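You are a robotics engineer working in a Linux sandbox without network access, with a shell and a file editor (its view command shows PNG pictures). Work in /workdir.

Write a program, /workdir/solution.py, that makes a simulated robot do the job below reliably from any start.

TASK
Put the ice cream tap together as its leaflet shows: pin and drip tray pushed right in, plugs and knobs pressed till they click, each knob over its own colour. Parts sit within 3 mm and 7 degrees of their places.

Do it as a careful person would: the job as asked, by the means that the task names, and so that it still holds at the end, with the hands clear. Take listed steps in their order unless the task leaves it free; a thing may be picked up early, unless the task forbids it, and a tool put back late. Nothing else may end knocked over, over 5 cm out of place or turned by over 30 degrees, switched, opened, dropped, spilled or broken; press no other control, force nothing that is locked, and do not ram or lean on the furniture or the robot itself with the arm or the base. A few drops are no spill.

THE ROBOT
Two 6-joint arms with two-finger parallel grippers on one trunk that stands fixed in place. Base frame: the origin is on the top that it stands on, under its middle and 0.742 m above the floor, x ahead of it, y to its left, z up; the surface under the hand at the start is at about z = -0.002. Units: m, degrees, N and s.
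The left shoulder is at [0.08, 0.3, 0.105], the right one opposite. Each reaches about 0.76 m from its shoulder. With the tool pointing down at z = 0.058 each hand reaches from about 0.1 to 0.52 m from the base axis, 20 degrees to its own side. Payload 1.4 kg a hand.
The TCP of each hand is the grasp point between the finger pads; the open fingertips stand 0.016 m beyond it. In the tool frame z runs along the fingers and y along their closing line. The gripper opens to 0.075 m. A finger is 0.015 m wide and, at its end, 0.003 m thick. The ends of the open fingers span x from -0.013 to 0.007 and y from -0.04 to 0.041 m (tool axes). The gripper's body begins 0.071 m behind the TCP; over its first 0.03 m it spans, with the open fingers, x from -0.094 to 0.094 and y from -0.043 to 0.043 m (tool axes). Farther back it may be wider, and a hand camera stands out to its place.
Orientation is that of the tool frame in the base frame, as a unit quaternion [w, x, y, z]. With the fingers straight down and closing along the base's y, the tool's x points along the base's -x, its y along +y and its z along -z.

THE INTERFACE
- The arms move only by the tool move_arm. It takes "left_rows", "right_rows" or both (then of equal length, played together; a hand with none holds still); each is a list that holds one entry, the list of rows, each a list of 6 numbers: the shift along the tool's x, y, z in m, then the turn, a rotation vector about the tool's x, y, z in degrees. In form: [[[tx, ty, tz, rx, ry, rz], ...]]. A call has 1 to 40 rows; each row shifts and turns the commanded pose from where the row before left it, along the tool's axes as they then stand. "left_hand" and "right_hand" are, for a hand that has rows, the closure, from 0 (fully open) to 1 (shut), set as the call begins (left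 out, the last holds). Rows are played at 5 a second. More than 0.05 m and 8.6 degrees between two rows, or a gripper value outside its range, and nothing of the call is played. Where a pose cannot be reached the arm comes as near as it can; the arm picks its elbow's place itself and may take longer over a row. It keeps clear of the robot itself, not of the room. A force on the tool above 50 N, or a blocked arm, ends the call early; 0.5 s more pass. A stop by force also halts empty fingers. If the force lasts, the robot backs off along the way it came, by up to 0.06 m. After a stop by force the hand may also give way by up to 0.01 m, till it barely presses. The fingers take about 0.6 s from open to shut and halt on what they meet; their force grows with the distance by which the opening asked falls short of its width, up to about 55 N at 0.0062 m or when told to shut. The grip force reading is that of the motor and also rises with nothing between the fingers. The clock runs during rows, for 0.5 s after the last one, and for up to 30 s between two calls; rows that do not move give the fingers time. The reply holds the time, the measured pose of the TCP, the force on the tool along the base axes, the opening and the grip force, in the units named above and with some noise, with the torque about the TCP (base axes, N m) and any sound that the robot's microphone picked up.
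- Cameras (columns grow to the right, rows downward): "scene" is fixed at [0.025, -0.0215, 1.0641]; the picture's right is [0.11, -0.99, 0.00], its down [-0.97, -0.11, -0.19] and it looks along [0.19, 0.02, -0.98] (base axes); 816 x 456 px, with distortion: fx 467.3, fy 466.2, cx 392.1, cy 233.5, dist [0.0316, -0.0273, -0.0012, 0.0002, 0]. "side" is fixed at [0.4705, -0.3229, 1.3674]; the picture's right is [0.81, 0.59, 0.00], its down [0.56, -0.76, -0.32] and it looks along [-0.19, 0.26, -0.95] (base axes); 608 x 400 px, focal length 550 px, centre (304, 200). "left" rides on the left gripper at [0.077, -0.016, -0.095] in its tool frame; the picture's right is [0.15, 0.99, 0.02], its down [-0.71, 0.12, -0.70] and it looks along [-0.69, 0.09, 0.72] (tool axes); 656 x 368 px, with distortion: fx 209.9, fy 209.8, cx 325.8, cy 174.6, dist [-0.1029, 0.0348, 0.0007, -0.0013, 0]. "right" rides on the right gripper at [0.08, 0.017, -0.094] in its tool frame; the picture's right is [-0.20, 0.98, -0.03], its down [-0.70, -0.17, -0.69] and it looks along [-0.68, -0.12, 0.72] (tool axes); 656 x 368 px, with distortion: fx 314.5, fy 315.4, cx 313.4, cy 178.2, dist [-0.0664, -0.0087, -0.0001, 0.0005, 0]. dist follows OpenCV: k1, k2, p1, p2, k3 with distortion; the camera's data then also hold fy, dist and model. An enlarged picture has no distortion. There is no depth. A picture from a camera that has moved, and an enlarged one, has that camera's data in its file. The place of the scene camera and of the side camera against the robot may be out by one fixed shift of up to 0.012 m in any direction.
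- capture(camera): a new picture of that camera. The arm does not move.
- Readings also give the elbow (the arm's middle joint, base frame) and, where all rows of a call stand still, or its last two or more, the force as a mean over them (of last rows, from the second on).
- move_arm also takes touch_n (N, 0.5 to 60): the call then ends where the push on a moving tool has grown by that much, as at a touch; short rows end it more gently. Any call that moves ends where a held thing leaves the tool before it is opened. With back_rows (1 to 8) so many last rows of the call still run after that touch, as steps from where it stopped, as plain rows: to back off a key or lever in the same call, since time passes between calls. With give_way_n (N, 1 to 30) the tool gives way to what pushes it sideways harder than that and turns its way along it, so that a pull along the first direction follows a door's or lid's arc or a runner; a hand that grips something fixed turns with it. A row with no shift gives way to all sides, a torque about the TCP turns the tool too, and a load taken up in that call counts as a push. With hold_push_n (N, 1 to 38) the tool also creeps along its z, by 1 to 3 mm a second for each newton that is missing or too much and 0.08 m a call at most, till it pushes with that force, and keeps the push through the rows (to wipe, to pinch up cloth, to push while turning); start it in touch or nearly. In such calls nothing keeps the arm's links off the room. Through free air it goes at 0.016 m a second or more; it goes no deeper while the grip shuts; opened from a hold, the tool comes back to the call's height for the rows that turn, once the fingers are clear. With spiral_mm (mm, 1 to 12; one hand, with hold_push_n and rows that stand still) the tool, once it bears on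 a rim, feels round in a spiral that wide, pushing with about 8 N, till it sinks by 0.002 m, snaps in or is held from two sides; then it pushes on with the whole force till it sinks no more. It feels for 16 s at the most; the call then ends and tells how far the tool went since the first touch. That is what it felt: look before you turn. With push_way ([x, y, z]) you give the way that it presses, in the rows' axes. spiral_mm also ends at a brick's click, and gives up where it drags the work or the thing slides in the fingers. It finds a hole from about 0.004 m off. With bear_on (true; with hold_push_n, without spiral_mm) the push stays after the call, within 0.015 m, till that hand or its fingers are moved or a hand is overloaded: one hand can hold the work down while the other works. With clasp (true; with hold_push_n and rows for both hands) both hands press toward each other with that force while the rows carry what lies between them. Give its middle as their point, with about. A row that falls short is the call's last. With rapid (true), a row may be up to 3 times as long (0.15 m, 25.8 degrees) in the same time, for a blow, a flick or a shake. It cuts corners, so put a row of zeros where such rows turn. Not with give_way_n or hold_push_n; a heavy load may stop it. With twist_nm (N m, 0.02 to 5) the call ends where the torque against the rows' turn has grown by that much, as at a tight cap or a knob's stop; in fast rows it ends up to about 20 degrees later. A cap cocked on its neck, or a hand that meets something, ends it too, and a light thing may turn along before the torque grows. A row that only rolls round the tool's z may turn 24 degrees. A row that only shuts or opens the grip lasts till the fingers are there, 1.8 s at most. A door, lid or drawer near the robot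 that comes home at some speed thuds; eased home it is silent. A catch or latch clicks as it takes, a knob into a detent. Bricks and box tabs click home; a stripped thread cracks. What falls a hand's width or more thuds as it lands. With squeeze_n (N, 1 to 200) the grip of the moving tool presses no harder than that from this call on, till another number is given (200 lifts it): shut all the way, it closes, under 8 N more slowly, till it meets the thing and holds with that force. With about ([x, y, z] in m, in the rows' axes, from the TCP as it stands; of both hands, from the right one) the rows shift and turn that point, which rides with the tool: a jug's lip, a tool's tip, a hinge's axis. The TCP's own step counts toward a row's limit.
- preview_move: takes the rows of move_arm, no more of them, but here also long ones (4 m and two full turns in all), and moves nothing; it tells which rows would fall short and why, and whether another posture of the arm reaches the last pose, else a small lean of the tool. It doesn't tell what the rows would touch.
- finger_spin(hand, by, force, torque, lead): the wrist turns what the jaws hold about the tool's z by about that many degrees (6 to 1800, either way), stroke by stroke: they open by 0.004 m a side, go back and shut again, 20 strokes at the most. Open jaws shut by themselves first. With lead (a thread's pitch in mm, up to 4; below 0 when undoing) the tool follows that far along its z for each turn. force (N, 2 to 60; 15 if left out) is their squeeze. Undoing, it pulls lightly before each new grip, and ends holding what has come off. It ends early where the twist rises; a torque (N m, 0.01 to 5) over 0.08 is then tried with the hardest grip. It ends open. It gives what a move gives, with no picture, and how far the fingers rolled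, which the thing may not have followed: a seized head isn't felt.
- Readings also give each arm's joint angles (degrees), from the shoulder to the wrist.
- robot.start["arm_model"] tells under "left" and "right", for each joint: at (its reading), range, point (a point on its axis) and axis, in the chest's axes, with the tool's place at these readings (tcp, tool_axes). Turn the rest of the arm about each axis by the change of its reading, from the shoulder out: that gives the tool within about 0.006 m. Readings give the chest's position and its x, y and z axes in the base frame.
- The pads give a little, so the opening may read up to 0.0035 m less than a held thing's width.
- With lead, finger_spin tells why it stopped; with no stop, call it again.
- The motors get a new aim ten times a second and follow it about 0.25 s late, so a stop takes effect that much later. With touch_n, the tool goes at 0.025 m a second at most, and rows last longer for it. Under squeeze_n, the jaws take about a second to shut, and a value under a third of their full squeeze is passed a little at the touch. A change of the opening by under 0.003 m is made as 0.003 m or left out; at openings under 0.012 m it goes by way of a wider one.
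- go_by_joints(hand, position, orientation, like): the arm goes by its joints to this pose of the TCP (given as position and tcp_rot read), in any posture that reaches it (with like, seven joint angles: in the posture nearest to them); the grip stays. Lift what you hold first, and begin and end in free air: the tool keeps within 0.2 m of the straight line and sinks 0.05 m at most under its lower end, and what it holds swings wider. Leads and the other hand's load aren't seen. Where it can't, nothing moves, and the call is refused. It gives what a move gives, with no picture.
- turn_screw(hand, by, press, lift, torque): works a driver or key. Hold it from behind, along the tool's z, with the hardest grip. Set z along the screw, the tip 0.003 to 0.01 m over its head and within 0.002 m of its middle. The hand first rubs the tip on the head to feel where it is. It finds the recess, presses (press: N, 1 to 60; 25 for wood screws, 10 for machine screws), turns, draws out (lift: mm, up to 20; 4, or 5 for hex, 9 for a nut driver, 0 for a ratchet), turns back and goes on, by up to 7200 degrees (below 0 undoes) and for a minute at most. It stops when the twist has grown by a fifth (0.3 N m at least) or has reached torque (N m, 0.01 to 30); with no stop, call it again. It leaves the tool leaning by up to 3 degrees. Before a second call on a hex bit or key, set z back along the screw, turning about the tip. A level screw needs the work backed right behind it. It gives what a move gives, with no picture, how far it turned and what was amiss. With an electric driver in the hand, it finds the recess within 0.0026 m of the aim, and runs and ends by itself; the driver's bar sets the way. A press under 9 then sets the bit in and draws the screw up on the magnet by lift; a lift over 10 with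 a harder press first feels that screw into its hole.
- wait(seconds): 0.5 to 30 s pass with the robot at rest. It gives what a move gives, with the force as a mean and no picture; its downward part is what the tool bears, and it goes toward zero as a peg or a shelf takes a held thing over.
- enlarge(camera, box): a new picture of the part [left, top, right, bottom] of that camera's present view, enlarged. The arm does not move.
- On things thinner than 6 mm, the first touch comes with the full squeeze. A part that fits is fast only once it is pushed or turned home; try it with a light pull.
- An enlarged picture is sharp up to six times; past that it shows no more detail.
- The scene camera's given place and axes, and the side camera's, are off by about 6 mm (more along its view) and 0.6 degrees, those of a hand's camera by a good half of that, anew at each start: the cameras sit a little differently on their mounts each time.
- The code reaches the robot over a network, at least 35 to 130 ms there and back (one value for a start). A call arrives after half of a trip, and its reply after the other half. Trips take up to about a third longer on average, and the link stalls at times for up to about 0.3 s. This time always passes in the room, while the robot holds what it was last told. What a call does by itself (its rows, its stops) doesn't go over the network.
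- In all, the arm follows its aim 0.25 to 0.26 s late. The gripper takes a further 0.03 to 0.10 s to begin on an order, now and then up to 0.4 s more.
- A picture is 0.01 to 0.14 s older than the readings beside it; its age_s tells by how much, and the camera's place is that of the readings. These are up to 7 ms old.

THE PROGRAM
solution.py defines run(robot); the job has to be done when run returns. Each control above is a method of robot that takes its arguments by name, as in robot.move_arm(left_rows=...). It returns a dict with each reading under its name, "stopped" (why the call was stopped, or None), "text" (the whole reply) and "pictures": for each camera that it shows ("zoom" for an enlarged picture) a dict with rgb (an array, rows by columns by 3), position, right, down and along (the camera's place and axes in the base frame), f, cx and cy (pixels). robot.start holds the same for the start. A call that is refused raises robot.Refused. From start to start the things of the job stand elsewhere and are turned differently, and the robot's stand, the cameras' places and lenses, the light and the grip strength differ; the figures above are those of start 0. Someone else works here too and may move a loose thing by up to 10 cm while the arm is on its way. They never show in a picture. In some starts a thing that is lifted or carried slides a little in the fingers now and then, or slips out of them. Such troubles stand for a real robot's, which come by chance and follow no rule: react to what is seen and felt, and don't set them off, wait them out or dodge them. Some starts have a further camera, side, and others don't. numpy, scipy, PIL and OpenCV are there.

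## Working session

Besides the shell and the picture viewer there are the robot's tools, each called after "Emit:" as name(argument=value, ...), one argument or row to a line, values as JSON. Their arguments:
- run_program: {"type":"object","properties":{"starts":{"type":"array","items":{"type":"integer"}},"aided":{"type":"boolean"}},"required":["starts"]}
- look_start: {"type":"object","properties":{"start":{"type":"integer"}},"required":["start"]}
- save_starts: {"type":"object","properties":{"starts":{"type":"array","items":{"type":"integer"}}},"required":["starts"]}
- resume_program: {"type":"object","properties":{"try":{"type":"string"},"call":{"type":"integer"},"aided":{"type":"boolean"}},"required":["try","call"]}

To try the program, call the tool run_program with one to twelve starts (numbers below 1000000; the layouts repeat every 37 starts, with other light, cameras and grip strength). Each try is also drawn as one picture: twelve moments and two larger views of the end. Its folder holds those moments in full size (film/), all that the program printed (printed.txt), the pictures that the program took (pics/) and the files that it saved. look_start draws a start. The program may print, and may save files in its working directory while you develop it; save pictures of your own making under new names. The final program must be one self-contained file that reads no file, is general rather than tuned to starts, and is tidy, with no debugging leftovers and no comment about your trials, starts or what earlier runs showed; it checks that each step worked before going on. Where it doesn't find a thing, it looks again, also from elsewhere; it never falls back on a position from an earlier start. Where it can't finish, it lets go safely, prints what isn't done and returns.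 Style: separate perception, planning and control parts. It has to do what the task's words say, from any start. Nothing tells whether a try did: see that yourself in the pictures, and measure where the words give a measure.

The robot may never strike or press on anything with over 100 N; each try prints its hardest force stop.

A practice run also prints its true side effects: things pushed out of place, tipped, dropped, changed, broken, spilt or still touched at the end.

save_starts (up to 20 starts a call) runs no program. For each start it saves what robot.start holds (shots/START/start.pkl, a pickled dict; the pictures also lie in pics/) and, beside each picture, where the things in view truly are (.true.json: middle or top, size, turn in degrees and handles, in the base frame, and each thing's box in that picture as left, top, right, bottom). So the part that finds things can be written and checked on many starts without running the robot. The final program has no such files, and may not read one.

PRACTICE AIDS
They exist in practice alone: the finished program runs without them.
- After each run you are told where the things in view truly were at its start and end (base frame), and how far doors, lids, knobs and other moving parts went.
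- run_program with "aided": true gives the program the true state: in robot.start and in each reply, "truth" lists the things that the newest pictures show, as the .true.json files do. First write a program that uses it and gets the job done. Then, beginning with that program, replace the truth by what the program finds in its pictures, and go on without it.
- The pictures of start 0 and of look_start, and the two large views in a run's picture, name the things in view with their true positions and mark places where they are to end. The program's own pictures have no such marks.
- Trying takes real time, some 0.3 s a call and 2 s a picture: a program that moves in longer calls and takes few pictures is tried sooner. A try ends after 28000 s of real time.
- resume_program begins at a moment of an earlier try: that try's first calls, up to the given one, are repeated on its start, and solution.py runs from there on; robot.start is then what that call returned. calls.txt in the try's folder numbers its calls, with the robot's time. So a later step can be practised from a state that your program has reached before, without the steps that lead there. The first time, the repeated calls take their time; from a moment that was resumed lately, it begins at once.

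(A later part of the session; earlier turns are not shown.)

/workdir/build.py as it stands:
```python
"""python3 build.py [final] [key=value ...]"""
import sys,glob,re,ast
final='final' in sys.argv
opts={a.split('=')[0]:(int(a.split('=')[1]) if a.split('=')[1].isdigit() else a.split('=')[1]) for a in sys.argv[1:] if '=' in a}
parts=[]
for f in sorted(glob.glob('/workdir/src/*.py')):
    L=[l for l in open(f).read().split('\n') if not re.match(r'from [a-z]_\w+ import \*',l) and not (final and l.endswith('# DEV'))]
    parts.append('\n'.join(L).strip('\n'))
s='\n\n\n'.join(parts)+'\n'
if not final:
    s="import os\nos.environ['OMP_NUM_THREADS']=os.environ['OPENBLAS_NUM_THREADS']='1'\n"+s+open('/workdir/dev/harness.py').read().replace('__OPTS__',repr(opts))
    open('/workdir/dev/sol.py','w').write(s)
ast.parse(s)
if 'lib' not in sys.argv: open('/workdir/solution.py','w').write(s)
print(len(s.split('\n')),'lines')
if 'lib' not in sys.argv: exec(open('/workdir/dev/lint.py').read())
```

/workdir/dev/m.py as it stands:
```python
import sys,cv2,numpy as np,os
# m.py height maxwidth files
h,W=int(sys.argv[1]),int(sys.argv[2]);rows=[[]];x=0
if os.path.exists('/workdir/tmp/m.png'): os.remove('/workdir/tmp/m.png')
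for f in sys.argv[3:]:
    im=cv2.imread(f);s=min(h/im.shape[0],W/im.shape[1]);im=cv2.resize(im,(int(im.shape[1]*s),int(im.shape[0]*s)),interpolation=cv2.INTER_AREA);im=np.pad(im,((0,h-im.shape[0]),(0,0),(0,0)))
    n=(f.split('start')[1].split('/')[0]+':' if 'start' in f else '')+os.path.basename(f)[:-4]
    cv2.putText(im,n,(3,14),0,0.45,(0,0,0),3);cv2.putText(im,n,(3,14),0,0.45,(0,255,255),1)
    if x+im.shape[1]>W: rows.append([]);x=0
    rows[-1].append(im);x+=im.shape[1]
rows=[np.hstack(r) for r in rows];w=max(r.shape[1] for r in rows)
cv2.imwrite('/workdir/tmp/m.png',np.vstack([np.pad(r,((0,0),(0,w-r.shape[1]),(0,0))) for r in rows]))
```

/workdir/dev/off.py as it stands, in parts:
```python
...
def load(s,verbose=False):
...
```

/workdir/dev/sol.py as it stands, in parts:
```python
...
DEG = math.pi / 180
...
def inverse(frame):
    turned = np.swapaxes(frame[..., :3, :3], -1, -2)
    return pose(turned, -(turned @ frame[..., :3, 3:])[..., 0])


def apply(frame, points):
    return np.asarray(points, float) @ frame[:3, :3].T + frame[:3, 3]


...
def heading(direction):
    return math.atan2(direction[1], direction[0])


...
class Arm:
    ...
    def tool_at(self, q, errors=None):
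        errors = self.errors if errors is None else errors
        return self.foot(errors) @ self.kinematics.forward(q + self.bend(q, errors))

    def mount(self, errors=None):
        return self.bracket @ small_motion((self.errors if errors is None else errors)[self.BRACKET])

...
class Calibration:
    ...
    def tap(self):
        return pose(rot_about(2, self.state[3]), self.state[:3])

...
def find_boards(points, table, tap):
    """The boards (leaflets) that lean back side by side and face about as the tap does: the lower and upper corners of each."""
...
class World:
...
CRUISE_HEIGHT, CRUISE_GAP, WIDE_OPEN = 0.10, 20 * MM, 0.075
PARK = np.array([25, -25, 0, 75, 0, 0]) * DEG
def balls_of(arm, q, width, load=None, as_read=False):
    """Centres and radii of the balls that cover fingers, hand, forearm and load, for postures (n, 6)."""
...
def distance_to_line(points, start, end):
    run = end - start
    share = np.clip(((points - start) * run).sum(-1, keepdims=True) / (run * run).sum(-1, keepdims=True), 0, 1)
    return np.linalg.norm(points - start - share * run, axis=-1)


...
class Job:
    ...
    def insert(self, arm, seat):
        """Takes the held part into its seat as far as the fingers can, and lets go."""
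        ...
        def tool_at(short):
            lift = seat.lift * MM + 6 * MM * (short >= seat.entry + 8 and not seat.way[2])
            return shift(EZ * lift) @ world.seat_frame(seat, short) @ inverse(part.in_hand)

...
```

View /workdir/tmp/m.png

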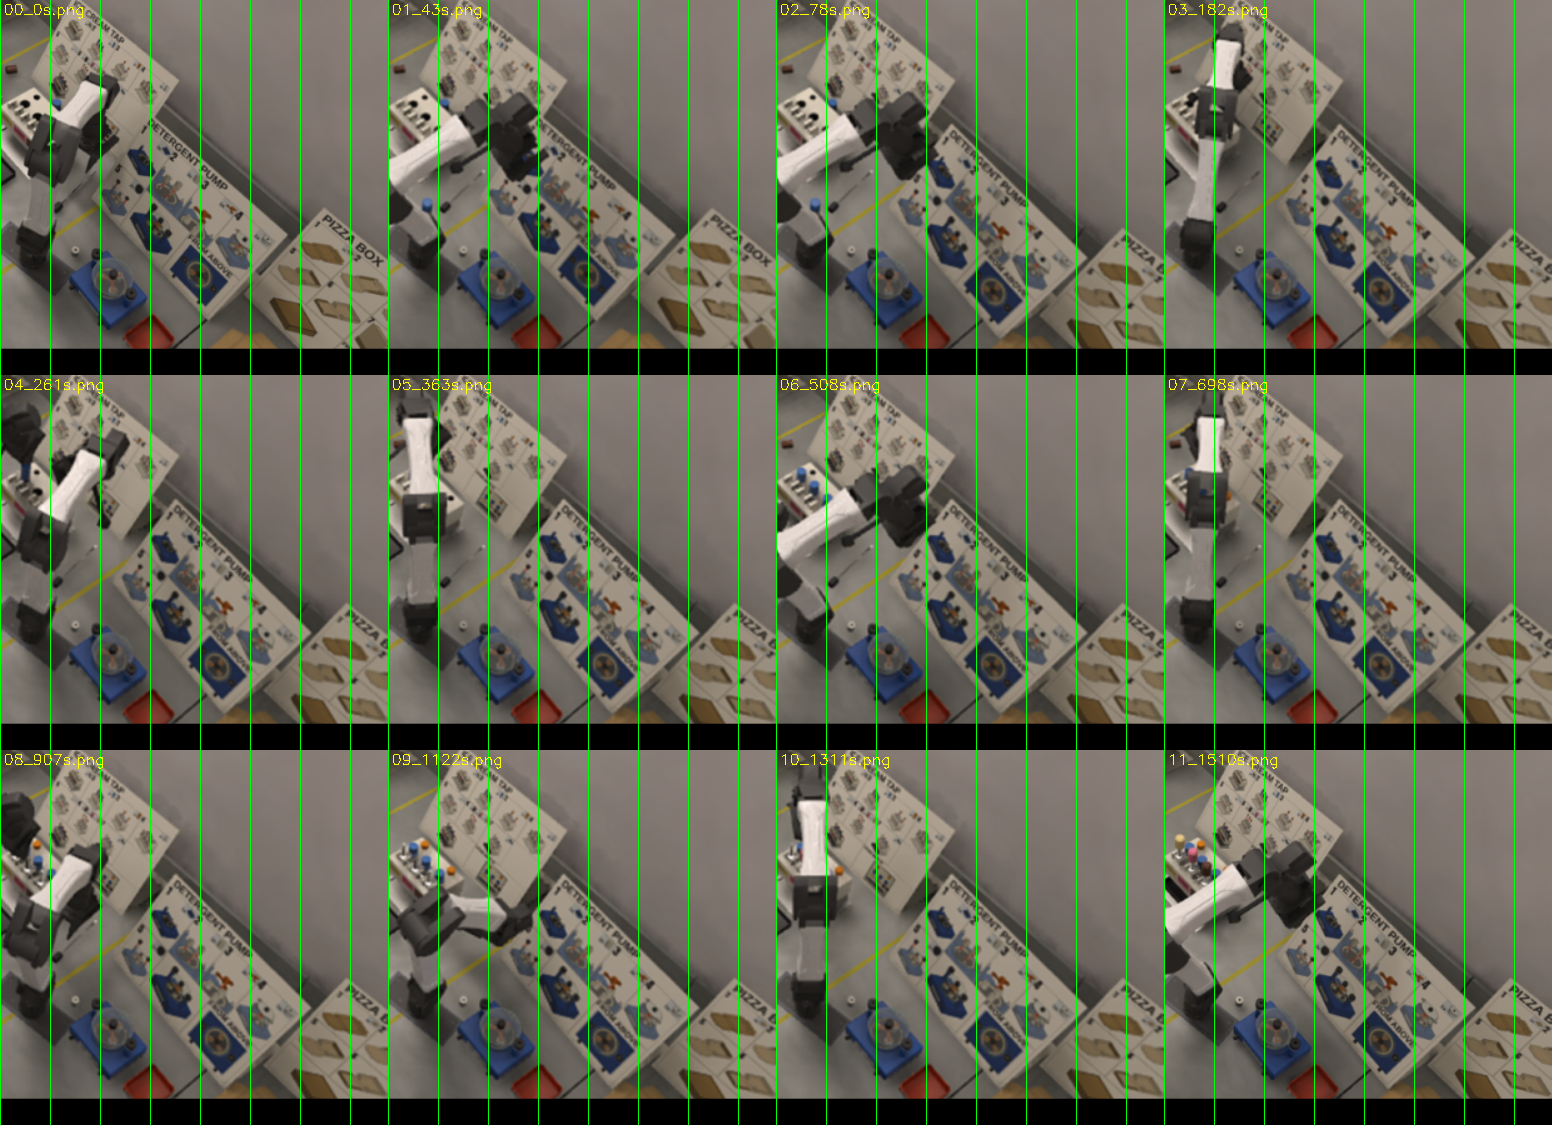

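```bash
cd /workdir && cat src/g_world.py
```

```text
from f_table import *

# ======================================================================================
# Perception: all that is known of the bench, and how new pictures change it
# ======================================================================================

PINCH = shift(10 * MM * EZ)
SURE = 0.52
FOOT = np.array([0.037, 0.1, 0.056])


def slip_between(before, after):
    """By how much a part has slid and turned at the pads between two of its poses in a hand."""
    slip = twist_between(inverse(before) @ PINCH, inverse(after) @ PINCH)
    return np.array([norm(slip[:3]), norm(slip[3:])])


def squared(in_hand):
    """A part's pose in the hand once the pads have turned its axis across their closing line, or along it."""
    axis = in_hand[:3, 2]
    return turned_about(in_hand, rot_between(axis, axis * (EY if abs(axis[1]) > 0.7 else 1 - EY)), PINCH[:3, 3])


def least_support(kind):
    """How well pictures must bear a part out for it to count as seen. Bare metal has edges all over."""
    return 0.4 if kind.colour is None else 0.27


class World:
    def __init__(self, start):
        self.arms = [Arm(hand, start) for hand in HANDS]
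        self.calibration = Calibration(self.arms)
        self.shapes, self.flavours, self.tap_known = tap_shapes(), None, False
        self.parts, self.overview, self.mishaps, self.tried = [], None, [], []
        self.clutter, self.covered = np.zeros(MAP_SHAPE, np.float32), np.ones(MAP_SHAPE, bool)

    @property
    def table(self):
        return self.calibration.state[2]

    @property
    def scale(self):
        return self.calibration.scale

    def other(self, arm):
        return self.arms[arm is self.arms[0]]

    def on_tap(self, points):
        return apply(self.calibration.tap, np.asarray(points, float) * self.scale * MM)

    def way(self, seat):
        return self.calibration.tap[:3, :3] @ seat.way

    def seat_frame(self, seat, short=0.0):
        return self.calibration.tap @ pose(seat.axes, (seat.place - seat.way * short) * self.scale * MM)

    def offset(self, seat, part):
        """How far a part is short of its seat and beside the way in (mm), and by how much it is turned."""
        frame = inverse(self.calibration.tap) @ part.frame
        home = pose(seat.axes, seat.place)
        miss = apply(frame, seat.lead * self.scale * MM) / (self.scale * MM) - apply(home, seat.lead)
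        axis = 2 if part.kind.fold > 2 else 0
        turned = angle_between(frame[:3, axis], home[:3, axis])
        return -miss @ seat.way, norm(np.cross(miss, seat.way)), max(turned, angle_between(frame[:3, 2], home[:3, 2]))

    def loose(self, kind):
        return [part for part in self.parts if part.kind is kind and part.seat is None and part.in_hand is None]

    def tap_node(self, traced=False):
        return Node(self.calibration.tap, shapes=self.shapes, scale=self.scale, traced=traced)

    def part_nodes(self, without=None):
        return [part.node(self.scale) for part in self.parts if part is not without]

    def blockers(self, without=None):
        return [self.tap_node()] + self.part_nodes(without)

    def note(self, reply):
        for arm in self.arms:
            before = arm.q
            arm.note(reply)
            self.calibration.travelled(arm, norm(arm.q - before))
            if arm.held:
                arm.held.frame = arm.tool @ arm.held.in_hand

    def heights(self, without=None, trim=0.0):
        """The height of everything over the table, but for one part and for what the hands hold.
        The clutter's outlines are taken back by `trim`."""
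        heights = cv2.erode(self.clutter, disc(trim / CELL))
        heights[footprint(ring(np.arange(12) * math.pi / 6) * 0.06)] = 0.03
        heights[footprint(self.on_tap(BASE))] = PLATE * MM * self.tap_known
        nodes = [self.tap_node()] * self.tap_known
        parts = [part for part in self.parts if part is not without and part.in_hand is None]
        nodes += [part.node(self.scale) for part in parts]
        if not any(part.kind is PIN and part.seat for part in self.parts):
            levers = [part for part in parts if part.kind is LEVER and part.seat]
            nodes += [Node(lever.frame, shapes=LEVER_BERTH, scale=self.scale) for lever in levers]
        for node in nodes:
            centre, radius = ball_around(tuple(node.shapes))
            centre = apply(node.frame, centre * self.scale * MM)
            cells = np.argwhere(footprint(centre + corners((-1, -1, 0), (1, 1, 0)) * radius * self.scale * MM))
            eye = centre * [1, 1, 0] + EZ * (self.table + 20)
            tops = 20 * (1 - first_hit([node], eye, place_of(cells, self.table) - eye))
            np.maximum.at(heights, tuple(cells.T), tops)
        return heights

    # The tap and the arms

    def learn_cameras(self, views):
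        for arm in self.arms:
            own = [view for view in views if view.arm is arm]
            arm.white = colour_cast(own)
            for view in own:
                view.rgb /= arm.white.astype(np.float32)
            self.calibration.set_bracket(arm, find_bracket(arm, own))

    def sight_tap(self, view, frame, play, blockers=()):
        """How well a view bears out the tap near this pose, and the sighting. Valves and plugs that are
        home count as marks of the tap."""
        view.anchor(play)
        nodes, move = [Node(frame, shapes=self.shapes, scale=self.scale), *blockers], frame @ inverse(self.calibration.tap)
        for part in self.parts:
            if part.kind in (VALVE, PLUG) and part.seat and part.seat.done:
                spread = np.array([0.25, 0.25, 0.5, 0, 0, 0]) * MM
                nodes.append(Node(move @ self.seat_frame(part.seat), spread, part.kind.shapes, self.scale))
            else:
                nodes.append(Part(part.kind, move @ part.frame if part.seat else part.frame).node(self.scale))
        fit([view], nodes, min(play, 5 * MM), 0.3 * MM)
        points = sum(node.points for node in nodes)
        support = sum(node.support * node.points for node in nodes) / points if points > 50 else 0.0
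        if points > 50: log('  tap', view.arm.hand, round(support, 2), points, (self.calibration.miss(self.calibration.state, view.sighting(nodes[0])) / [MM, MM, MM, DEG, DEG, DEG]).round(1))  # DEV
        return support, view.sighting(nodes[0])

    def sight_tap_anew(self, view, blockers):
        """Seeks the tap all round the place where a view fails to show it. Gives None unless it is surely
        found; if so, the arm has more play in this posture than usual."""
        moves = 5 * MM * ring(np.arange(6) * math.pi / 3) @ view.camera.frame[:3, :3].T
        found = [self.sight_tap(view, shift(move) @ self.calibration.tap, 10 * MM, blockers) for move in moves]
        best = max(found, key=lambda option: option[0])
        if best[0] < SURE:
            return None
        self.calibration.loosen_arm(view.arm, 0.5 * DEG)
        return best

    def seek_tap(self, view, rough):
        """The sighting of the tap in a view from a camera that may be tilted by several degrees, or None."""
        top, best = apply(rough, TOP * self.scale * MM * EZ), (SURE, None)
        for tilt in [0 * EZ, *(4 * DEG * ring(np.arange(6) * math.pi / 3)), *(8 * DEG * ring(np.arange(10) * math.pi / 5))]:
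            found = self.sight_tap(view, turned_about(rough, rot(tilt), top), 20 * MM)
            best = max(best, found, key=lambda option: option[0])
            if best[0] > SURE + 0.1:
                break
        return best[1]

    def absorb(self, sightings, rounds=2):
        """Refines the calibration; the parts in the tap go with the tap."""
        before = self.calibration.tap
        self.calibration.absorb(sightings, rounds)
        self.carry_with_tap(before)

    def carry_with_tap(self, before):
        for part in self.parts:
            if part.seat:
                part.frame = self.calibration.tap @ inverse(before) @ part.frame

    def match_tap(self, view):
        """The tap's rough pose from its edges in one view, sought around where it stood. It may be None."""
        tap, best = self.calibration.tap, (0.3, None)
        for x, y in itertools.product((-0.07, 0, 0.07), repeat=2):
            middle = self.on_tap((0, 0, TOP - 10)) + [x, y, 0]
            if not view.shows(view.project(middle), 20):
                continue
            matcher = Matcher(view, middle, 0.05, 0.16, 3 * MM)
            for turn in np.arange(-35, 36, 7) * DEG:
                node = Node(shift([x, y, 0]) @ tap @ spin(turn), shapes=self.shapes, scale=self.scale)
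                score, move = matcher.best(node)
                if score > best[0]:
                    best = score, shift(view.on_level(view.project(middle + move), middle[2]) - middle) @ node.frame
        return best[1]

    def rough_taps(self, view, agreed):
        """Rough poses of the tap to try in a view; None where a search fails. Other views may have `agreed` on one."""
        if not self.overview:
            view.anchor()
            yield spot_tap(view, self.table, self.scale)
        if self.tap_known:
            view.anchor()
            yield self.match_tap(view) if agreed is None else agreed

    def find_tap(self, views, moved=True):
        """Finds the tap wherever it stands. Tells whether it was seen."""
        sightings, frame = [], None
        for view in views:
            for rough in self.rough_taps(view, frame if self.overview and len(sightings) > 1 else None):
                found = None if rough is None else self.seek_tap(view, rough)
                if found:
                    sightings, frame = sightings + [found], rough
                    break
        if sightings and moved:
            before = self.calibration.tap
            self.calibration.state[[0, 1, 3]] = *frame[:2, 3], heading(frame[:3, 0])
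            self.calibration.loosen_tap(0.05)
            self.carry_with_tap(before)
            self.tap_known = True
        self.absorb(sightings, 6)
        return bool(sightings)

    def track_tap(self, views, play, least, blockers=()):
        """Refines the calibration by the views that bear the tap out by `least`. Gives the arm of each."""
        found = [self.sight_tap(view, self.calibration.tap, play, blockers) for view in views]
        if self.overview and len(views) <= 2:
            found = [(0 < first[0] <= least and self.sight_tap_anew(view, blockers)) or first
                     for view, first in zip(views, found)]
        sightings = [sighting for support, sighting in found if support > least]
        if self.overview and sightings and min(map(self.calibration.slip, sightings)) > 2.5 * MM:
            self.calibration.loosen_tap(0.01)
        self.absorb(sightings, 2 + 2 * (len(views) > 2))
        for view in views:
            view.anchor()
        return [sighting[0] for sighting in sightings]

    def read_labels(self, views):
        """The flavours of the three labels from left to right, or None where the views leave it open."""
        likes, blockers = np.zeros((3, 3)), self.blockers()
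        spots = np.array([(FRONT - 1, y, TOP - 24.3 + z) for y in range(-20, 21, 4) for z in (-11, -8, 8, 11)])
        for view, (row, y) in itertools.product(views, enumerate(ROWS)):
            points, eye = self.on_tap(spots + EY * y), view.camera.frame[:3, 3]
            pixels = view.project(points)
            shown = view.shows(pixels) & (first_hit(blockers + view.gripper, eye, points - eye) > 1)
            if unit(points[0] - eye) @ self.calibration.tap[:3, 0] > 0.25:
                likes[row] += [np.mean(likeness(sample(view.rgb, pixels), flavour) * shown) for flavour in FLAVOURS]
        rated = sorted((likes[range(3), order].sum(), order) for order in itertools.permutations(range(3)))
        if rated[-1][0] > 1.3 * rated[-2][0] + 0.3:
            self.flavours = [FLAVOURS[k] for k in rated[-1][1]]
            self.shapes = tap_shapes(self.flavours)
        return self.flavours

    # The table

    def take_stock(self, views):
        """Starts afresh with the loose parts that a round of views shows. Gives those known before.
        While a part is missing, it starts afresh with the boards too, for a false one would hide it."""
        untouched, former = self.overview is None, [part for part in self.parts if not part.seat]
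        boards = [] if any(map(self.missing, STOCK)) else self.overview.boards
        self.overview = Overview(views, self.tap_node(), self.table, boards, not untouched and self.overview.once_bare)
        self.parts = [part for part in self.parts if part.seat]
        for kind in STOCK:
            wanted = self.missing(kind)
            if wanted:
                rests = [0] if kind is LEVER and untouched else range(len(kind.rests))
                self.parts += find_parts(self.overview, kind, wanted, self.scale, self.explained(3 * MM), rests)[:wanted]
        self.draw_map()
        return former

    def missing(self, kind):
        return STOCK[kind] - sum(part.kind is kind for part in self.parts)

    def explained(self, margin):
        mask = footprint(self.on_tap(BASE), margin)
        for arm in self.arms:
            mask |= footprint(arm.kinematics.base + corners(-FOOT, FOOT), margin)
        for part in self.parts:
            mask |= footprint(part.skin(self.scale), margin)
        return mask

    def draw_map(self):
        self.clutter, self.covered = self.overview.heights(self.explained(13 * MM))
        for arm in self.arms:
            foot = footprint(arm.kinematics.base + ring(np.arange(12) * math.pi / 6) * [0.08, 0.14, 0])
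            self.clutter[foot] = np.minimum(self.clutter[foot], 0.02)

    def recognise(self, kind, views, place, radius, expected=None):
        """The part of this kind that close views show near a place on the table, or None."""
        blockers = self.blockers(expected)
        part = match_part(kind, views, np.array([*place[:2], self.table]), radius, self.scale, blockers,
                          range(len(kind.rests)))
        if expected:
            same = refine_part(expected, views, self.scale, blockers, 5 * MM)
            part = same if same.evidence > part.evidence - (12 if expected.support > 0.6 else 3) else part
        log('recognise', kind.name, round(part.support, 2), round(part.frame[2, 2], 1), part.middle(self.scale), expected and (round(same.support, 2), (twist_between(expected.frame, part.frame) / [MM, MM, MM, DEG, DEG, DEG]).round(1)))  # DEV
        show('rec', views, [part.node(self.scale, [])] + blockers)  # DEV
        return part if part.support > 0.4 else None

    # Parts in a hand and in the tap

    def drop(self, arm):
        """Takes the part that has left a hand to lie on the table below it."""
        part, arm.held = arm.held, None
        part.frame, part.in_hand = shift(EZ * (self.table - part.skin(self.scale)[:, 2].min())) @ part.frame, None

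    def likely_slips(self, views):
        """The few slides and turns between the pads that best explain views of a held part."""
        part, tool = views[0].arm.held, views[0].tool
        slides = np.array([(x, 0, z) for x in np.arange(-24, 25, 1.5) for z in np.arange(-24, 25, 1.5)]) * MM
        tilts = np.arange(-90, 91, 5) * DEG
        matchers = [Matcher(view, part.middle(self.scale), 0.03, part.kind.radius * MM, MM) for view in views]
        matchers[0].hide(views[0].gripper[:3])
        scores = -0.1 * np.abs(tilts)[:, None] - 3 * np.linalg.norm(slides, axis=1)
        for row, tilt in zip(scores, tilts):
            frame = tool.frame @ PINCH @ pose(rot_about(1, tilt)) @ inverse(PINCH) @ part.in_hand
            node = Node(frame, shapes=part.kind.shapes, scale=self.scale)
            row += sum(matcher.rate(node, self.blockers(part), slides @ tool.frame[:3, :3].T) for matcher in matchers)
        peaks = np.argwhere(scores == ndimage.maximum_filter(scores.reshape(len(tilts), 33, 33), 5).reshape(scores.shape))
        return [pose(rot_about(1, tilts[i]), slides[j]) for i, j in peaks[np.argsort(-scores[tuple(peaks.T)])[:5]]]

    def fit_held(self, views, in_hand, slack, reach, slip=np.eye(4)):
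        """The held part's node, fitted from this pose in the hand after a slip."""
        part = views[0].arm.held
        for view in views:
            view.anchor(0.5 * MM * (len(views) > 1))
        spread = np.array([4 * MM, 0.7 * MM, 4 * MM, 2 * DEG, 8 * DEG, 2 * DEG]) * (0.4 if part.kind is TRAY else 1)
        grip = Node(PINCH @ slip, spread * slack, parent=views[0].tool)
        roll = [0, 0, 0, 0, 0, 10 * DEG * slack * (part.kind is LEVER)]
        held = Node(inverse(PINCH) @ in_hand, roll, part.kind.shapes, self.scale, parent=grip)
        held.shaded = True
        fit(views, [held, self.tap_node(len(views) > 1)] + self.part_nodes(part), reach)
        return held

    def watch_held(self, views, slack):
        """Refines how the part lies in the hand that took the first view. `slack` (1 at most) is how
        unsure that is. Tells whether the views show the part, unless it is hidden in them."""
        arm = views[0].arm
        part, back = arm.held, inverse(arm.tool_at(views[0].q))
        fits = [self.fit_held(views, part.in_hand, slack, (3 + 4 * slack) * MM),
                self.fit_held(views, part.in_hand, 1, 10 * MM)]
        if fits[0].points < 12:
            return True
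        if fits[0].support < 0.6:
            fits += [self.fit_held(views, part.in_hand, 1, 3 * MM, slip) for slip in self.likely_slips(views)]
        doubt = 1.5 if part.kind is TRAY else 0.4
        best = max(fits, key=lambda node: node.evidence + 4 * (node is fits[0])
                   - doubt * (slip_between(part.in_hand, back @ node.frame) / [MM, DEG]).sum())
        if slack == 1 and len(views) > 1 and part.kind.fold in (1, ROUND):
            twin = self.fit_held(views, back @ best.frame @ part.kind.twin(self.scale), 1, 5 * MM)
            log('twin', part.kind.name, round(best.evidence), round(twin.evidence))  # DEV
            best = twin if twin.evidence > best.evidence + 25 else best
        log('held', round(best.support, 2), best.points, (twist_between(inverse(PINCH), inverse(PINCH) @ inverse(arm.tool_at(views[0].q)) @ best.frame @ inverse(part.in_hand)) / [MM, MM, MM, DEG, DEG, DEG]).round(1), np.round([n.evidence for n in fits]))  # DEV
        show('held', views, [best, self.tap_node(len(views) > 1)] + self.part_nodes(part))  # DEV
        between_fingers = apply(back @ best.frame, part.kind.skin * self.scale * MM)[:, 2].min() < 16 * MM
        seen = between_fingers and best.support > least_support(part.kind)
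        if seen:
            part.in_hand = back @ best.frame
            part.frame = arm.tool @ part.in_hand
        return seen

    def watch_seated(self, seat, views):
        """Refines where a part sits that was put in its seat. Tells whether the views show it."""
        part, best = seat.part, None
        way, short = self.way(seat), self.offset(seat, seat.part)[0]
        home = min(self.seat_frame(seat) @ part.kind.turns, key=lambda frame: norm(frame - part.frame))
        advances = sorted(np.arange(short, -8 - 24 * (part.kind is LEVER), -5), key=abs)[:14]
        guesses = [(home, 0.35)] + [(shift(way * advance * self.scale * MM) @ part.frame, 1.0) for advance in advances]
        blockers = self.blockers(part)
        for frame, play in guesses:
            slide = np.r_[way @ frame[:3, :3] * 0.01, 0, 0, 0]
            spread = np.column_stack([np.diag([1.5 * MM] * 3 + [3 * DEG] * 3) * play, slide])
            node = Node(frame, spread, part.kind.shapes, self.scale)
            node.shaded = part.kind is TRAY
            fit(views, [node] + blockers, 4 * MM)
            if best is None or node.support > best.support + 0.01:
                best = node
        seen = best.support > least_support(part.kind)
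        if seen:
            part.frame = best.frame
        log('seated', round(best.support, 2), best.points, np.array(self.offset(seat, part)) / [1, 1, DEG])  # DEV
        show('seated', views, [best] + blockers)  # DEV
        return seen
```

```bash
cd /workdir && ls shots | head -50 | tr '\n' ' '; ls runs/031_start29/pics | sort -n | head -50 | tr '\n' ' '; ls tmp/clouds | wc -l; cat dev/t_boards2.py; python3 dev/m.py 260 1500 $(for k in 33 35 37 39 41; do ls runs/031_start29/pics/0${k}_zoom.png; done)
```

```text
0 1 10 11 12 13 14 15 16 17 18 19 2 3 4 5 6 7 8 9 000_left.json 000_left.png 000_right.json 000_right.png 000_scene.json 000_scene.png 000_side.json 000_side.png 008_zoom.json 008_zoom.png 010_zoom.json 010_zoom.png 012_zoom.json 012_zoom.png 015_zoom.json 015_zoom.png 018_zoom.json 018_zoom.png 020_zoom.json 020_zoom.png 022_zoom.json 022_zoom.png 025_zoom.json 025_zoom.png 027_zoom.json 027_zoom.png 031_zoom.json 031_zoom.png 034_zoom.json 034_zoom.png 036_zoom.json 036_zoom.png 039_zoom.json 039_zoom.png 042_zoom.json 042_zoom.png 044_zoom.json 044_zoom.png 047_zoom.json 047_zoom.png 049_zoom.json 049_zoom.png 051_zoom.json 051_zoom.png 057_zoom.json 057_zoom.png 060_zoom.json 060_zoom.png 062_zoom.json 062_zoom.png 167
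import sys,glob,os; sys.path.insert(0,'/workdir/dev')
from sol import *
rows=[]
for f in sorted(glob.glob('/workdir/tmp/clouds/*.npz')):
    d=np.load(f); P,table,tap=d['points'],float(d['table']),d['tap']
    bs=find_boards(P,table,tap)
    for k,b in enumerate(bs):
        u=unit(b[0,1]-b[0,0]); v=unit(b[1,0]-b[0,0]); n=np.cross(u,v)
        Q=(P-b[0,0])@np.array([u,v,n]).T
        on=(np.abs(Q[:,2])<0.0075)&(Q[:,0]>0)&(Q[:,0]<0.43)&(P[:,2]-table>0.035)
        under=(Q[:,0]>0)&(Q[:,0]<0.43)&footprint(b.reshape(4,3))[cell_of(P)]
        loc=apply(inverse(tap),b[0])
        ov=max([0]+[min(c[0,1,1],b[0,1,1])-max(c[0,0,1],b[0,0,1]) for c in bs[:k]])
        rows.append((on.sum(),os.path.basename(f)[:-4],k,round(on.sum()/max(under.sum(),1),2),loc[:,:2].round(2).ravel().tolist(),round(ov,2)))
pickle.dump(rows,open('/workdir/tmp/boards.pkl','wb'))
print(len(rows),np.bincount([r[2] for r in rows]))
for r in sorted(rows)[:25]: print(*r)
print('overlaps'); 
for r in sorted(rows,key=lambda r:-r[-1])[:16]: print(*r)
print('share')
for r in sorted(rows,key=lambda r:r[3])[:12]: print(*r)ls: cannot access 'runs/031_start29/pics/033_zoom.png': No such file or directory
ls: cannot access 'runs/031_start29/pics/035_zoom.png': No such file or directory
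ls: cannot access 'runs/031_start29/pics/037_zoom.png': No such file or directory
ls: cannot access 'runs/031_start29/pics/041_zoom.png': No such file or directory
```

View /workdir/tmp/m.png

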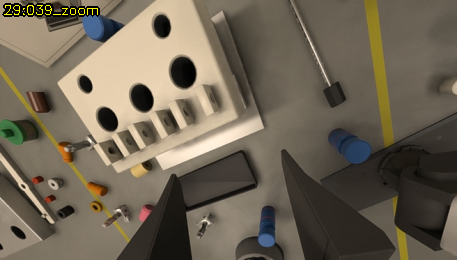

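```bash
cd /workdir && ls shots/0 shots/0/pics; python3 - <<'E'
import json
d=json.load(open('shots/0/pics/000_scene.true.json')) if __import__('os').path.exists('shots/0/pics/000_scene.true.json') else None
print(type(d)); 
if d:
    L=d if isinstance(d,list) else d.get('things',d)
    print([t.get('name') for t in L] if isinstance(L,list) else list(L)[:40])
E
cat > dev/t_sweep.py <<'E'
import sys,glob,os; sys.path.insert(0,'/workdir/dev')
from sol import *
start=pickle.load(open('/workdir/shots/0/start.pkl','rb'))
w=World(start); arm=w.arms[0]
def profile(q,name):
    c,r=balls_of(arm,np.array(q)[None]*DEG,WIDE_OPEN)
    c=c[0]; rad=np.hypot(*(c-arm.kinematics.base)[:,:2].T)
    cam=(arm.tool_at(np.array(q)*DEG)@arm.mount())
    print(name,'tcp',arm.tool_at(np.array(q)*DEG)[:3,3].round(3),'cam',cam[:3,3].round(3),'look',cam[:3,2].round(2))
    print('   reach by height',[(z,round(float((rad+np.sqrt(np.maximum(r**2-np.maximum(c[:,2]-z,0)**2,0)))[c[:,2]-r<z].max(initial=0)),3)) for z in (0.16,0.18,0.2,0.22,0.24,0.26,0.28,0.3,0.32)])
profile((0,-20,14,84,20,90),'A'); profile((0,8,-14,84,-20,-90),'B'); profile(PARK/DEG,'park')
E
python3 build.py lib; python3 dev/t_sweep.py
```

```text
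shots/0:
pics
start.pkl

shots/0/pics:
000_left.json
000_left.png
000_left.true.json
000_right.json
000_right.png
000_right.true.json
000_scene.json
000_scene.png
000_scene.true.json
000_side.json
000_side.png
000_side.true.json
<class 'dict'>
['draw valve', 'draw lever', 'draw valve', 'draw lever', 'draw valve', 'draw lever', 'pivot pin', 'drip tray', 'lever knob', 'lever knob', 'lever knob', 'bleed plug', 'bleed plug', 'spindle nut', 'sump filter', 'pump roller']
3074 lines
A tcp [0.272 0.398 0.228] cam [0.232 0.439 0.339] look [ 0.28 -0.4  -0.87]
   reach by height [(0.16, 0.0), (0.18, 0.0), (0.2, 0.0), (0.22, 0.273), (0.24, 0.277), (0.26, 0.277), (0.28, 0.278), (0.3, 0.28), (0.32, 0.28)]
B tcp [0.399 0.202 0.241] cam [0.39  0.161 0.359] look [ 0.1   0.4  -0.91]
   reach by height [(0.16, 0.0), (0.18, 0.0), (0.2, 0.0), (0.22, 0.323), (0.24, 0.397), (0.26, 0.397), (0.28, 0.403), (0.3, 0.403), (0.32, 0.404)]
park tcp [0.265 0.395 0.29 ] cam [0.161 0.33  0.313] look [ 0.86  0.5  -0.1 ]
   reach by height [(0.16, 0.0), (0.18, 0.0), (0.2, 0.0), (0.22, 0.0), (0.24, 0.0), (0.26, 0.0), (0.28, 0.242), (0.3, 0.245), (0.32, 0.246)]
```

```bash
cd /workdir && cat > dev/t_sweep2.py <<'E'
import sys,glob,os,re; sys.path.insert(0,'/workdir/dev')
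from sol import *
start=pickle.load(open('/workdir/shots/0/start.pkl','rb'))
w=World(start)
rows={}
for f in sorted(glob.glob('/workdir/tmp/clouds/*.npz')):
    s=int(re.findall(r'\d+',os.path.basename(f))[1]); L=s%37
    if len(rows.get(L,[]))>=3: continue
    d=np.load(f); P,table,tap=d['points'],float(d['table']),d['tap']
    bs=find_boards(P,table,tap)
    out=[]
    for b in sorted(bs,key=lambda b:-b[0,0,1]):
        loc=apply(inverse(tap),b[0])
        line=b[0]+(b[1]-b[0])*0.22/0.28
        dist=min(distance_to_line(a.kinematics.base*[1,1,0],line[0]*[1,1,0],line[1]*[1,1,0]) for a in w.arms)
        out.append('[x %.2f/%.2f y %.2f..%.2f d %.2f]'%(loc[0,0],loc[1,0],loc[0,1],loc[1,1],dist))
    rows.setdefault(L,[]).append('%2d tap %.3f %.3f %5.1f '%(L,*tap[:2,3],heading(tap[:3,0])/DEG)+' '.join(out))
for L in sorted(rows):
    for r in rows[L][:2]: print(r)
E
python3 dev/t_sweep2.py
```

```text
 0 tap 0.392 0.017  10.5 [x 0.14/0.15 y 0.37..0.80 d 0.54] [x 0.14/0.14 y -0.22..0.22 d 0.56] [x -0.00/0.00 y -0.67..-0.23 d 0.51]
 0 tap 0.392 0.016  10.4 [x 0.16/0.13 y 0.39..0.82 d 0.54] [x 0.14/0.14 y -0.22..0.22 d 0.56] [x 0.00/0.01 y -0.67..-0.23 d 0.51]
 1 tap 0.390 0.059   4.6 [x 0.13/0.13 y 0.39..0.82 d 0.55] [x 0.14/0.13 y -0.17..0.27 d 0.56] [x 0.01/0.00 y -0.67..-0.24 d 0.49]
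 1 tap 0.390 0.060   4.6 [x 0.12/0.10 y 0.44..0.87 d 0.59] [x 0.14/0.12 y -0.21..0.22 d 0.57] [x 0.01/0.00 y -0.67..-0.24 d 0.49] [x 0.12/0.12 y -1.15..-0.72 d 0.73]
 2 tap 0.379 -0.038   1.3 [x 0.14/0.14 y 0.44..0.87 d 0.57] [x 0.15/0.14 y -0.21..0.22 d 0.59] [x 0.00/0.00 y -0.66..-0.23 d 0.45]
 2 tap 0.379 -0.039   1.2 [x 0.14/0.13 y 0.44..0.87 d 0.58] [x 0.14/0.14 y -0.22..0.22 d 0.60] [x -0.00/0.00 y -0.66..-0.23 d 0.45]
 3 tap 0.404 -0.084 -10.7 [x 0.14/0.13 y 0.33..0.77 d 0.67] [x 0.14/0.13 y -0.21..0.22 d 0.58] [x -0.00/0.01 y -0.66..-0.23 d 0.42]
 3 tap 0.404 -0.086 -10.9 [x 0.14/0.13 y 0.45..0.88 d 0.68] [x 0.14/0.13 y -0.22..0.22 d 0.58] [x 0.00/0.00 y -0.67..-0.24 d 0.42]
 4 tap 0.372 0.034   8.8 [x 0.13/0.14 y 0.44..0.87 d 0.54] [x 0.15/0.14 y -0.22..0.22 d 0.54] [x 0.00/0.00 y -0.67..-0.24 d 0.48]
 4 tap 0.371 0.031   8.6 [x 0.13/0.14 y 0.45..0.88 d 0.54] [x 0.14/0.13 y -0.22..0.22 d 0.54] [x 0.00/0.00 y -0.68..-0.25 d 0.48]
 5 tap 0.421 -0.022  14.9 [x 0.14/0.14 y 0.44..0.87 d 0.52] [x 0.14/0.14 y -0.22..0.22 d 0.57] [x -0.00/0.01 y -0.67..-0.24 d 0.55]
 5 tap 0.421 -0.022  15.0 [x 0.14/0.14 y 0.44..0.87 d 0.53] [x 0.14/0.14 y -0.22..0.22 d 0.57] [x -0.00/0.01 y -0.67..-0.24 d 0.55]
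 6 tap 0.411 -0.048  10.8 [x 0.14/0.13 y 0.44..0.87 d 0.54] [x 0.14/0.14 y -0.22..0.22 d 0.58] [x -0.00/0.01 y -0.66..-0.22 d 0.52]
 6 tap 0.410 -0.049  10.6 [x 0.15/0.13 y 0.44..0.87 d 0.55] [x 0.14/0.14 y -0.22..0.21 d 0.58] [x -0.00/0.01 y -0.67..-0.24 d 0.52]
 7 tap 0.417 -0.109  12.1 [x 0.15/0.15 y 0.45..0.88 d 0.53] [x 0.13/0.14 y -0.22..0.22 d 0.58] [x -0.03/-0.01 y -0.65..-0.22 d 0.51]
 7 tap 0.416 -0.110  12.0 [x 0.15/0.15 y 0.45..0.88 d 0.53] [x 0.13/0.14 y -0.22..0.21 d 0.59] [x -0.03/-0.02 y -0.79..-0.36 d 0.55]
 8 tap 0.353 0.019   5.9 [x 0.17/0.20 y 0.44..0.87 d 0.57] [x 0.11/0.14 y -0.21..0.22 d 0.54] [x -0.06/-0.02 y -0.67..-0.24 d 0.42]
 8 tap 0.351 0.019   5.8 [x 0.11/0.15 y -0.21..0.21 d 0.54] [x -0.07/-0.02 y -0.66..-0.23 d 0.41]
 9 tap 0.405 -0.006   0.8 [x 0.15/0.12 y -0.21..0.22 d 0.60] [x 0.04/0.01 y -0.66..-0.23 d 0.49]
 9 tap 0.404 -0.006   0.9 [x 0.10/0.08 y 0.45..0.88 d 0.58] [x 0.15/0.12 y -0.20..0.23 d 0.59] [x 0.03/0.01 y -0.66..-0.23 d 0.48]
10 tap 0.386 -0.079  -4.3 [x 0.13/0.14 y 0.45..0.88 d 0.62] [x 0.15/0.14 y -0.22..0.22 d 0.58] [x -0.01/0.00 y -0.66..-0.23 d 0.43]
10 tap 0.386 -0.079  -4.3 [x 0.13/0.14 y 0.45..0.88 d 0.62] [x 0.13/0.13 y -0.22..0.22 d 0.58] [x 0.00/0.00 y -0.65..-0.22 d 0.43]
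11 tap 0.396 -0.027  12.5 [x 0.14/0.14 y 0.44..0.87 d 0.53] [x 0.14/0.14 y -0.22..0.22 d 0.56] [x 0.00/0.00 y -0.65..-0.22 d 0.51]
11 tap 0.396 -0.027  12.5 [x 0.14/0.14 y 0.44..0.87 d 0.52] [x 0.14/0.14 y -0.22..0.22 d 0.55] [x 0.00/0.00 y -0.67..-0.23 d 0.51]
12 tap 0.427 -0.060   4.3 [x 0.11/0.09 y 0.46..0.89 d 0.58] [x 0.16/0.12 y -0.21..0.23 d 0.61] [x 0.04/0.02 y -0.66..-0.23 d 0.52]
12 tap 0.426 -0.060   4.2 [x 0.11/0.08 y 0.45..0.88 d 0.57] [x 0.16/0.13 y -0.21..0.22 d 0.61] [x 0.04/0.02 y -0.67..-0.24 d 0.52]
13 tap 0.381 -0.098  -6.6 [x 0.15/0.13 y 0.44..0.87 d 0.64] [x 0.12/0.12 y -0.23..0.21 d 0.53] [x -0.00/0.00 y -0.66..-0.23 d 0.42]
13 tap 0.380 -0.097  -6.5 [x 0.15/0.13 y 0.45..0.89 d 0.64] [x 0.12/0.12 y -0.22..0.21 d 0.53] [x -0.00/-0.00 y -0.66..-0.23 d 0.43]
14 tap 0.403 -0.138   8.4 [x 0.13/0.12 y 0.43..0.86 d 0.53] [x 0.14/0.13 y -0.22..0.22 d 0.60] [x 0.01/0.01 y -0.68..-0.25 d 0.51]
14 tap 0.403 -0.139   8.3 [x 0.13/0.12 y 0.43..0.86 d 0.53] [x 0.15/0.14 y -0.22..0.22 d 0.60] [x 0.01/0.01 y -0.68..-0.25 d 0.51]
15 tap 0.379 -0.040  -1.5 [x 0.15/0.16 y 0.44..0.87 d 0.61] [x 0.14/0.15 y -0.22..0.22 d 0.58] [x -0.02/-0.00 y -0.67..-0.24 d 0.43]
15 tap 0.378 -0.040  -1.5 [x 0.15/0.16 y 0.45..0.88 d 0.62] [x 0.13/0.14 y -0.22..0.22 d 0.58] [x -0.02/-0.00 y -0.67..-0.24 d 0.43]
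16 tap 0.346 -0.042  -8.0 [x 0.13/0.11 y 0.46..0.89 d 0.60] [x 0.15/0.09 y -0.19..0.24 d 0.54] [x 0.02/0.01 y -0.66..-0.24 d 0.38]
16 tap 0.345 -0.042  -8.0 [x 0.12/0.11 y 0.46..0.89 d 0.61] [x 0.15/0.09 y -0.19..0.24 d 0.53] [x 0.02/0.01 y -0.67..-0.24 d 0.38]
17 tap 0.376 -0.118   5.5 [x 0.16/0.19 y 0.44..0.87 d 0.57] [x 0.13/0.16 y -0.23..0.21 d 0.58] [x -0.05/-0.02 y -0.65..-0.23 d 0.46]
17 tap 0.375 -0.119   5.5 [x 0.17/0.19 y 0.43..0.87 d 0.57] [x 0.12/0.15 y -0.23..0.21 d 0.58] [x -0.05/-0.01 y -0.66..-0.23 d 0.45]
18 tap 0.368 -0.007   6.2 [x 0.14/0.13 y 0.45..0.88 d 0.55] [x 0.14/0.14 y -0.22..0.22 d 0.55] [x -0.00/-0.00 y -0.66..-0.23 d 0.47]
18 tap 0.369 -0.008   6.1 [x 0.14/0.13 y 0.45..0.88 d 0.55] [x 0.14/0.14 y -0.22..0.21 d 0.56] [x 0.00/0.00 y -0.67..-0.24 d 0.46]
19 tap 0.433 -0.355   8.3 [x 0.13/0.14 y 0.45..0.88 d 0.54] [x 0.14/0.14 y -0.22..0.22 d 0.63] [x -0.00/-0.00 y -0.67..-0.24 d 0.60]
19 tap 0.430 -0.355   8.1 [x 0.14/0.14 y 0.46..0.89 d 0.54] [x 0.14/0.14 y -0.22..0.22 d 0.62] [x -0.01/-0.00 y -0.67..-0.24 d 0.60]
```

```bash
cd /workdir && python3 - <<'E'
import pickle,json,glob
for s in range(20):
    d=pickle.load(open(f'shots/{s}/start.pkl','rb'))
    print(s,d['left_position'],d['right_position'],list(d['pictures']))
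for s in range(20,32):
    print(s,[ [round(x,3) for x in json.load(open(f'runs/031_start{s}/pics/000_{h}.json'))['position']] for h in ('left','right')])
E
grep -n "class View" -A75 src/d_fit.py | head -120; grep -n "def spot_tap" -A48 src/*.py | cut -d- -f3- 
```

```text
0 [0.395, 0.2955, 0.1204] [0.3962, -0.2949, 0.1237] ['scene', 'right', 'left', 'side']
1 [0.3978, 0.2952, 0.107] [0.3966, -0.2948, 0.1239] ['scene', 'right', 'left', 'side']
2 [0.3963, 0.2951, 0.1214] [0.3867, -0.2214, 0.1245] ['scene', 'right', 'left', 'side']
3 [0.3959, 0.2956, 0.1212] [0.3859, -0.2213, 0.1248] ['scene', 'right', 'left', 'side']
4 [0.3972, 0.2949, 0.1081] [0.3966, -0.2949, 0.1235] ['scene', 'right', 'left', 'side']
5 [0.3955, 0.2949, 0.1257] [0.3941, -0.2955, 0.1286] ['scene', 'right', 'left', 'side']
6 [0.3984, 0.2947, 0.1176] [0.3965, -0.2953, 0.1237] ['scene', 'right', 'left', 'side']
7 [0.3981, 0.2949, 0.1111] [0.3964, -0.2957, 0.124] ['scene', 'right', 'left', 'side']
8 [0.393, 0.2958, 0.1236] [0.3055, -0.2956, 0.1282] ['scene', 'right', 'left', 'side']
9 [0.3923, 0.2947, 0.1218] [0.3964, -0.2953, 0.124] ['scene', 'right', 'left', 'side']
10 [0.3967, 0.2952, 0.127] [0.3873, -0.2221, 0.1283] ['scene', 'right', 'left', 'side']
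11 [0.3968, 0.2949, 0.1207] [0.3958, -0.2953, 0.1241] ['scene', 'right', 'left', 'side']
12 [0.3955, 0.2948, 0.1304] [0.3997, -0.2958, 0.1286] ['scene', 'right', 'left', 'side']
13 [0.3955, 0.2951, 0.1225] [0.386, -0.2224, 0.1263] ['scene', 'right', 'left', 'side']
14 [0.397, 0.2954, 0.1205] [0.3976, -0.2952, 0.1238] ['scene', 'right', 'left', 'side']
15 [0.3966, 0.2951, 0.127] [0.3039, -0.2965, 0.1267] ['scene', 'right', 'left', 'side']
16 [0.3972, 0.2949, 0.1253] [0.3878, -0.2211, 0.1261] ['scene', 'right', 'left', 'side']
17 [0.396, 0.2949, 0.1206] [0.3865, -0.2213, 0.1241] ['scene', 'right', 'left', 'side']
18 [0.3976, 0.2953, 0.1114] [0.3968, -0.2949, 0.1239] ['scene', 'right', 'left', 'side']
19 [0.3959, 0.2952, 0.1236] [0.3051, -0.2957, 0.127] ['scene', 'right', 'left', 'side']
20 [[0.311, 0.281, 0.222], [0.313, -0.277, 0.224]]
21 [[0.314, 0.277, 0.215], [0.311, -0.282, 0.223]]
22 [[0.317, 0.28, 0.224], [0.302, -0.199, 0.226]]
23 [[0.31, 0.28, 0.226], [0.31, -0.284, 0.226]]
24 [[0.316, 0.279, 0.219], [0.313, -0.283, 0.222]]
25 [[0.31, 0.282, 0.229], [0.218, -0.278, 0.228]]
26 [[0.317, 0.278, 0.224], [0.228, -0.285, 0.227]]
27 [[0.311, 0.275, 0.22], [0.319, -0.279, 0.222]]
28 [[0.32, 0.276, 0.215], [0.316, -0.282, 0.22]]
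29 [[0.311, 0.285, 0.222], [0.213, -0.232, 0.22]]
30 [[0.315, 0.28, 0.208], [0.305, -0.208, 0.223]]
31 [[0.321, 0.276, 0.216], [0.22, -0.281, 0.226]]
77:class View:
78-    """A picture without distortion, with the colour cast taken out."""
79-
80-    def __init__(self, picture, white, camera):
81-        self.rgb = np.asarray(picture['rgb'], np.float32) / np.asarray(white, np.float32)
82-        self.focal, self.centre = float(picture['f']), np.array([picture['cx'], picture['cy']]) - 0.5
83-        self.size = np.array(self.rgb.shape[1::-1])
84-        self.camera, self.gripper = camera, []
85-
86-    def project(self, points):
87-        local = apply(inverse(self.camera.frame), points)
88-        return local[..., :2] / np.maximum(local[..., 2:], 1e-3) * self.focal + self.centre
89-
90-    def rays(self, pixels):
91-        flat = (np.asarray(pixels, float) - self.centre) / self.focal
92-        return unit(np.concatenate([flat, np.ones(flat.shape[:-1] + (1,))], -1)) @ self.camera.frame[:3, :3].T
93-
94-    def on_level(self, pixels, height):
95-        eye, rays = self.camera.frame[:3, 3], self.rays(pixels)
96-        return eye + rays * (height - eye[2]) / np.minimum(rays[..., 2:], -1e-3)
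97-
98-    def shows(self, pixels, border=3):
99-        return ((pixels > border) & (pixels < self.size - 1 - border)).all(-1)
100-
101-
102-@functools.lru_cache(maxsize=64)
103-def ball_around(shapes):
104-    points = skin_of(shapes)
105-    centre = (points.min(0) + points.max(0)) / 2
106-    return centre, np.linalg.norm(points - centre, axis=1).max() + 4
107-
108-
109-def first_hit(nodes, eye, rays):
110-    """The multiple of each ray at which it first meets a shape."""
111-    nearest = np.full(len(rays), np.inf)
112-    for node in nodes:
113-        back, size = inverse(node.frame), node.scale * MM
114-        own_eye, own_rays = apply(back, eye) / size, rays @ back[:3, :3].T / size
115-        centre, radius = ball_around(tuple(node.shapes))
116-        near = np.flatnonzero((np.cross(unit(own_rays), centre - own_eye) ** 2).sum(1) < radius ** 2)
117-        if len(near):
118-            own_rays = own_rays[near]
119-            nearest[near] = np.min([nearest[near]] + [s.entry(own_eye, own_rays) for s in node.shapes if s.solid], 0)
120-    return nearest
121-
122-
123-class Trace:
124-    """The edges of one node as one view should show them, and the steps of colour found near them."""
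125-
126-    def __init__(self, view, node, nodes, reach, spacing=7):
127-        self.view, self.node = view, node
128-        frame, size, eye = node.frame, node.scale * MM, view.camera.frame[:3, 3]
129-        own_eye = apply(inverse(frame), eye) / size
130-        self.step = float(np.clip(spacing * norm(own_eye) / view.focal, 1.0, 4.0))
131-        self.own_eye = own_eye
132-        self.solid = np.array([isinstance(shape, (Round, Prism)) and shape.colour is not None for shape in node.shapes])
133-        found = [shape.edges(own_eye, self.step) for shape in node.shapes]
134-        owner = np.concatenate([np.full(len(edges[0]), i) for i, edges in enumerate(found)])
135-        points, along, out, code = (np.concatenate(column) for column in zip(*found))
136-        world = apply(frame, points * size)
137-        keep = np.flatnonzero((code != HIDDEN) & view.shows(view.project(world), 4))
138-        rays = world[keep] - eye
139-        sunk = np.array([6.0 if isinstance(shape, Mouth) else 1.0 for shape in node.shapes])[owner[keep]]
140-        keep = keep[first_hit(nodes + view.gripper, eye, rays) > 1 - sunk * MM / np.linalg.norm(rays, axis=1)]
141-        self.index, self.points, self.owner, self.code = keep, points[keep], owner[keep], code[keep]
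142-        world = world[keep]
143-        self.pixels = view.project(world)
144-        self.tangent = unit(view.project(world + 1e-4 * along[keep] @ frame[:3, :3].T) - self.pixels)
145-        normal = self.tangent[:, ::-1] * [1, -1]
146-        outward = view.project(world + 1e-4 * out[keep] @ frame[:3, :3].T) - self.pixels
147-        self.normal = normal * np.where((normal * outward).sum(1) < 0, -1, 1)[:, None]
148-        beside = first_hit([node], eye, view.rays(self.pixels + 2.5 * self.normal))
149-        self.code = np.where(np.isfinite(beside) & self.solid[self.owner], CREASE, self.code)
150-        self.per_metre = view.focal / np.maximum((world - eye) @ view.camera.frame[:3, 2], 0.02)
151-        self.fit = np.zeros(len(keep))
152-        if len(keep) and reach:
src/e_calibration.py:229:def spot_tap(view, table, scale):
    """The tap's rough pose from the pattern of its five holes in one view, or None."""
    height, eye, best = table + TOP * scale * MM, view.camera.frame[:3, 3], (12.0, None)
    places, radii = dark_discs(view, height)
    for pairs, origin, turn in hole_patterns(places, radii, scale):
        top = pose(rot_about(2, np.angle(turn)), eye + (np.array([origin.real, origin.imag, height]) - eye) / abs(turn))
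        holes, discs = HOLES[pairs[:, 0]] * [1, 1, 0] * scale * MM, places[pairs[:, 1]]

        def misses(twist):
            flat = view.on_level(view.project(apply(top @ small_motion(twist), holes)), height)
            return np.r_[(flat[:, 0] - discs.real) / MM, (flat[:, 1] - discs.imag) / MM, twist[3:5] / (6 * DEG)]

        found = least_squares(misses, np.zeros(6), loss='soft_l1')
        frame = top @ small_motion(found.x) @ shift(-EZ * TOP * scale * MM)
        best = min(best, (found.cost + 3 * (len(HOLES) - len(pairs)), frame), key=lambda option: option[0])
    return best[1]
```

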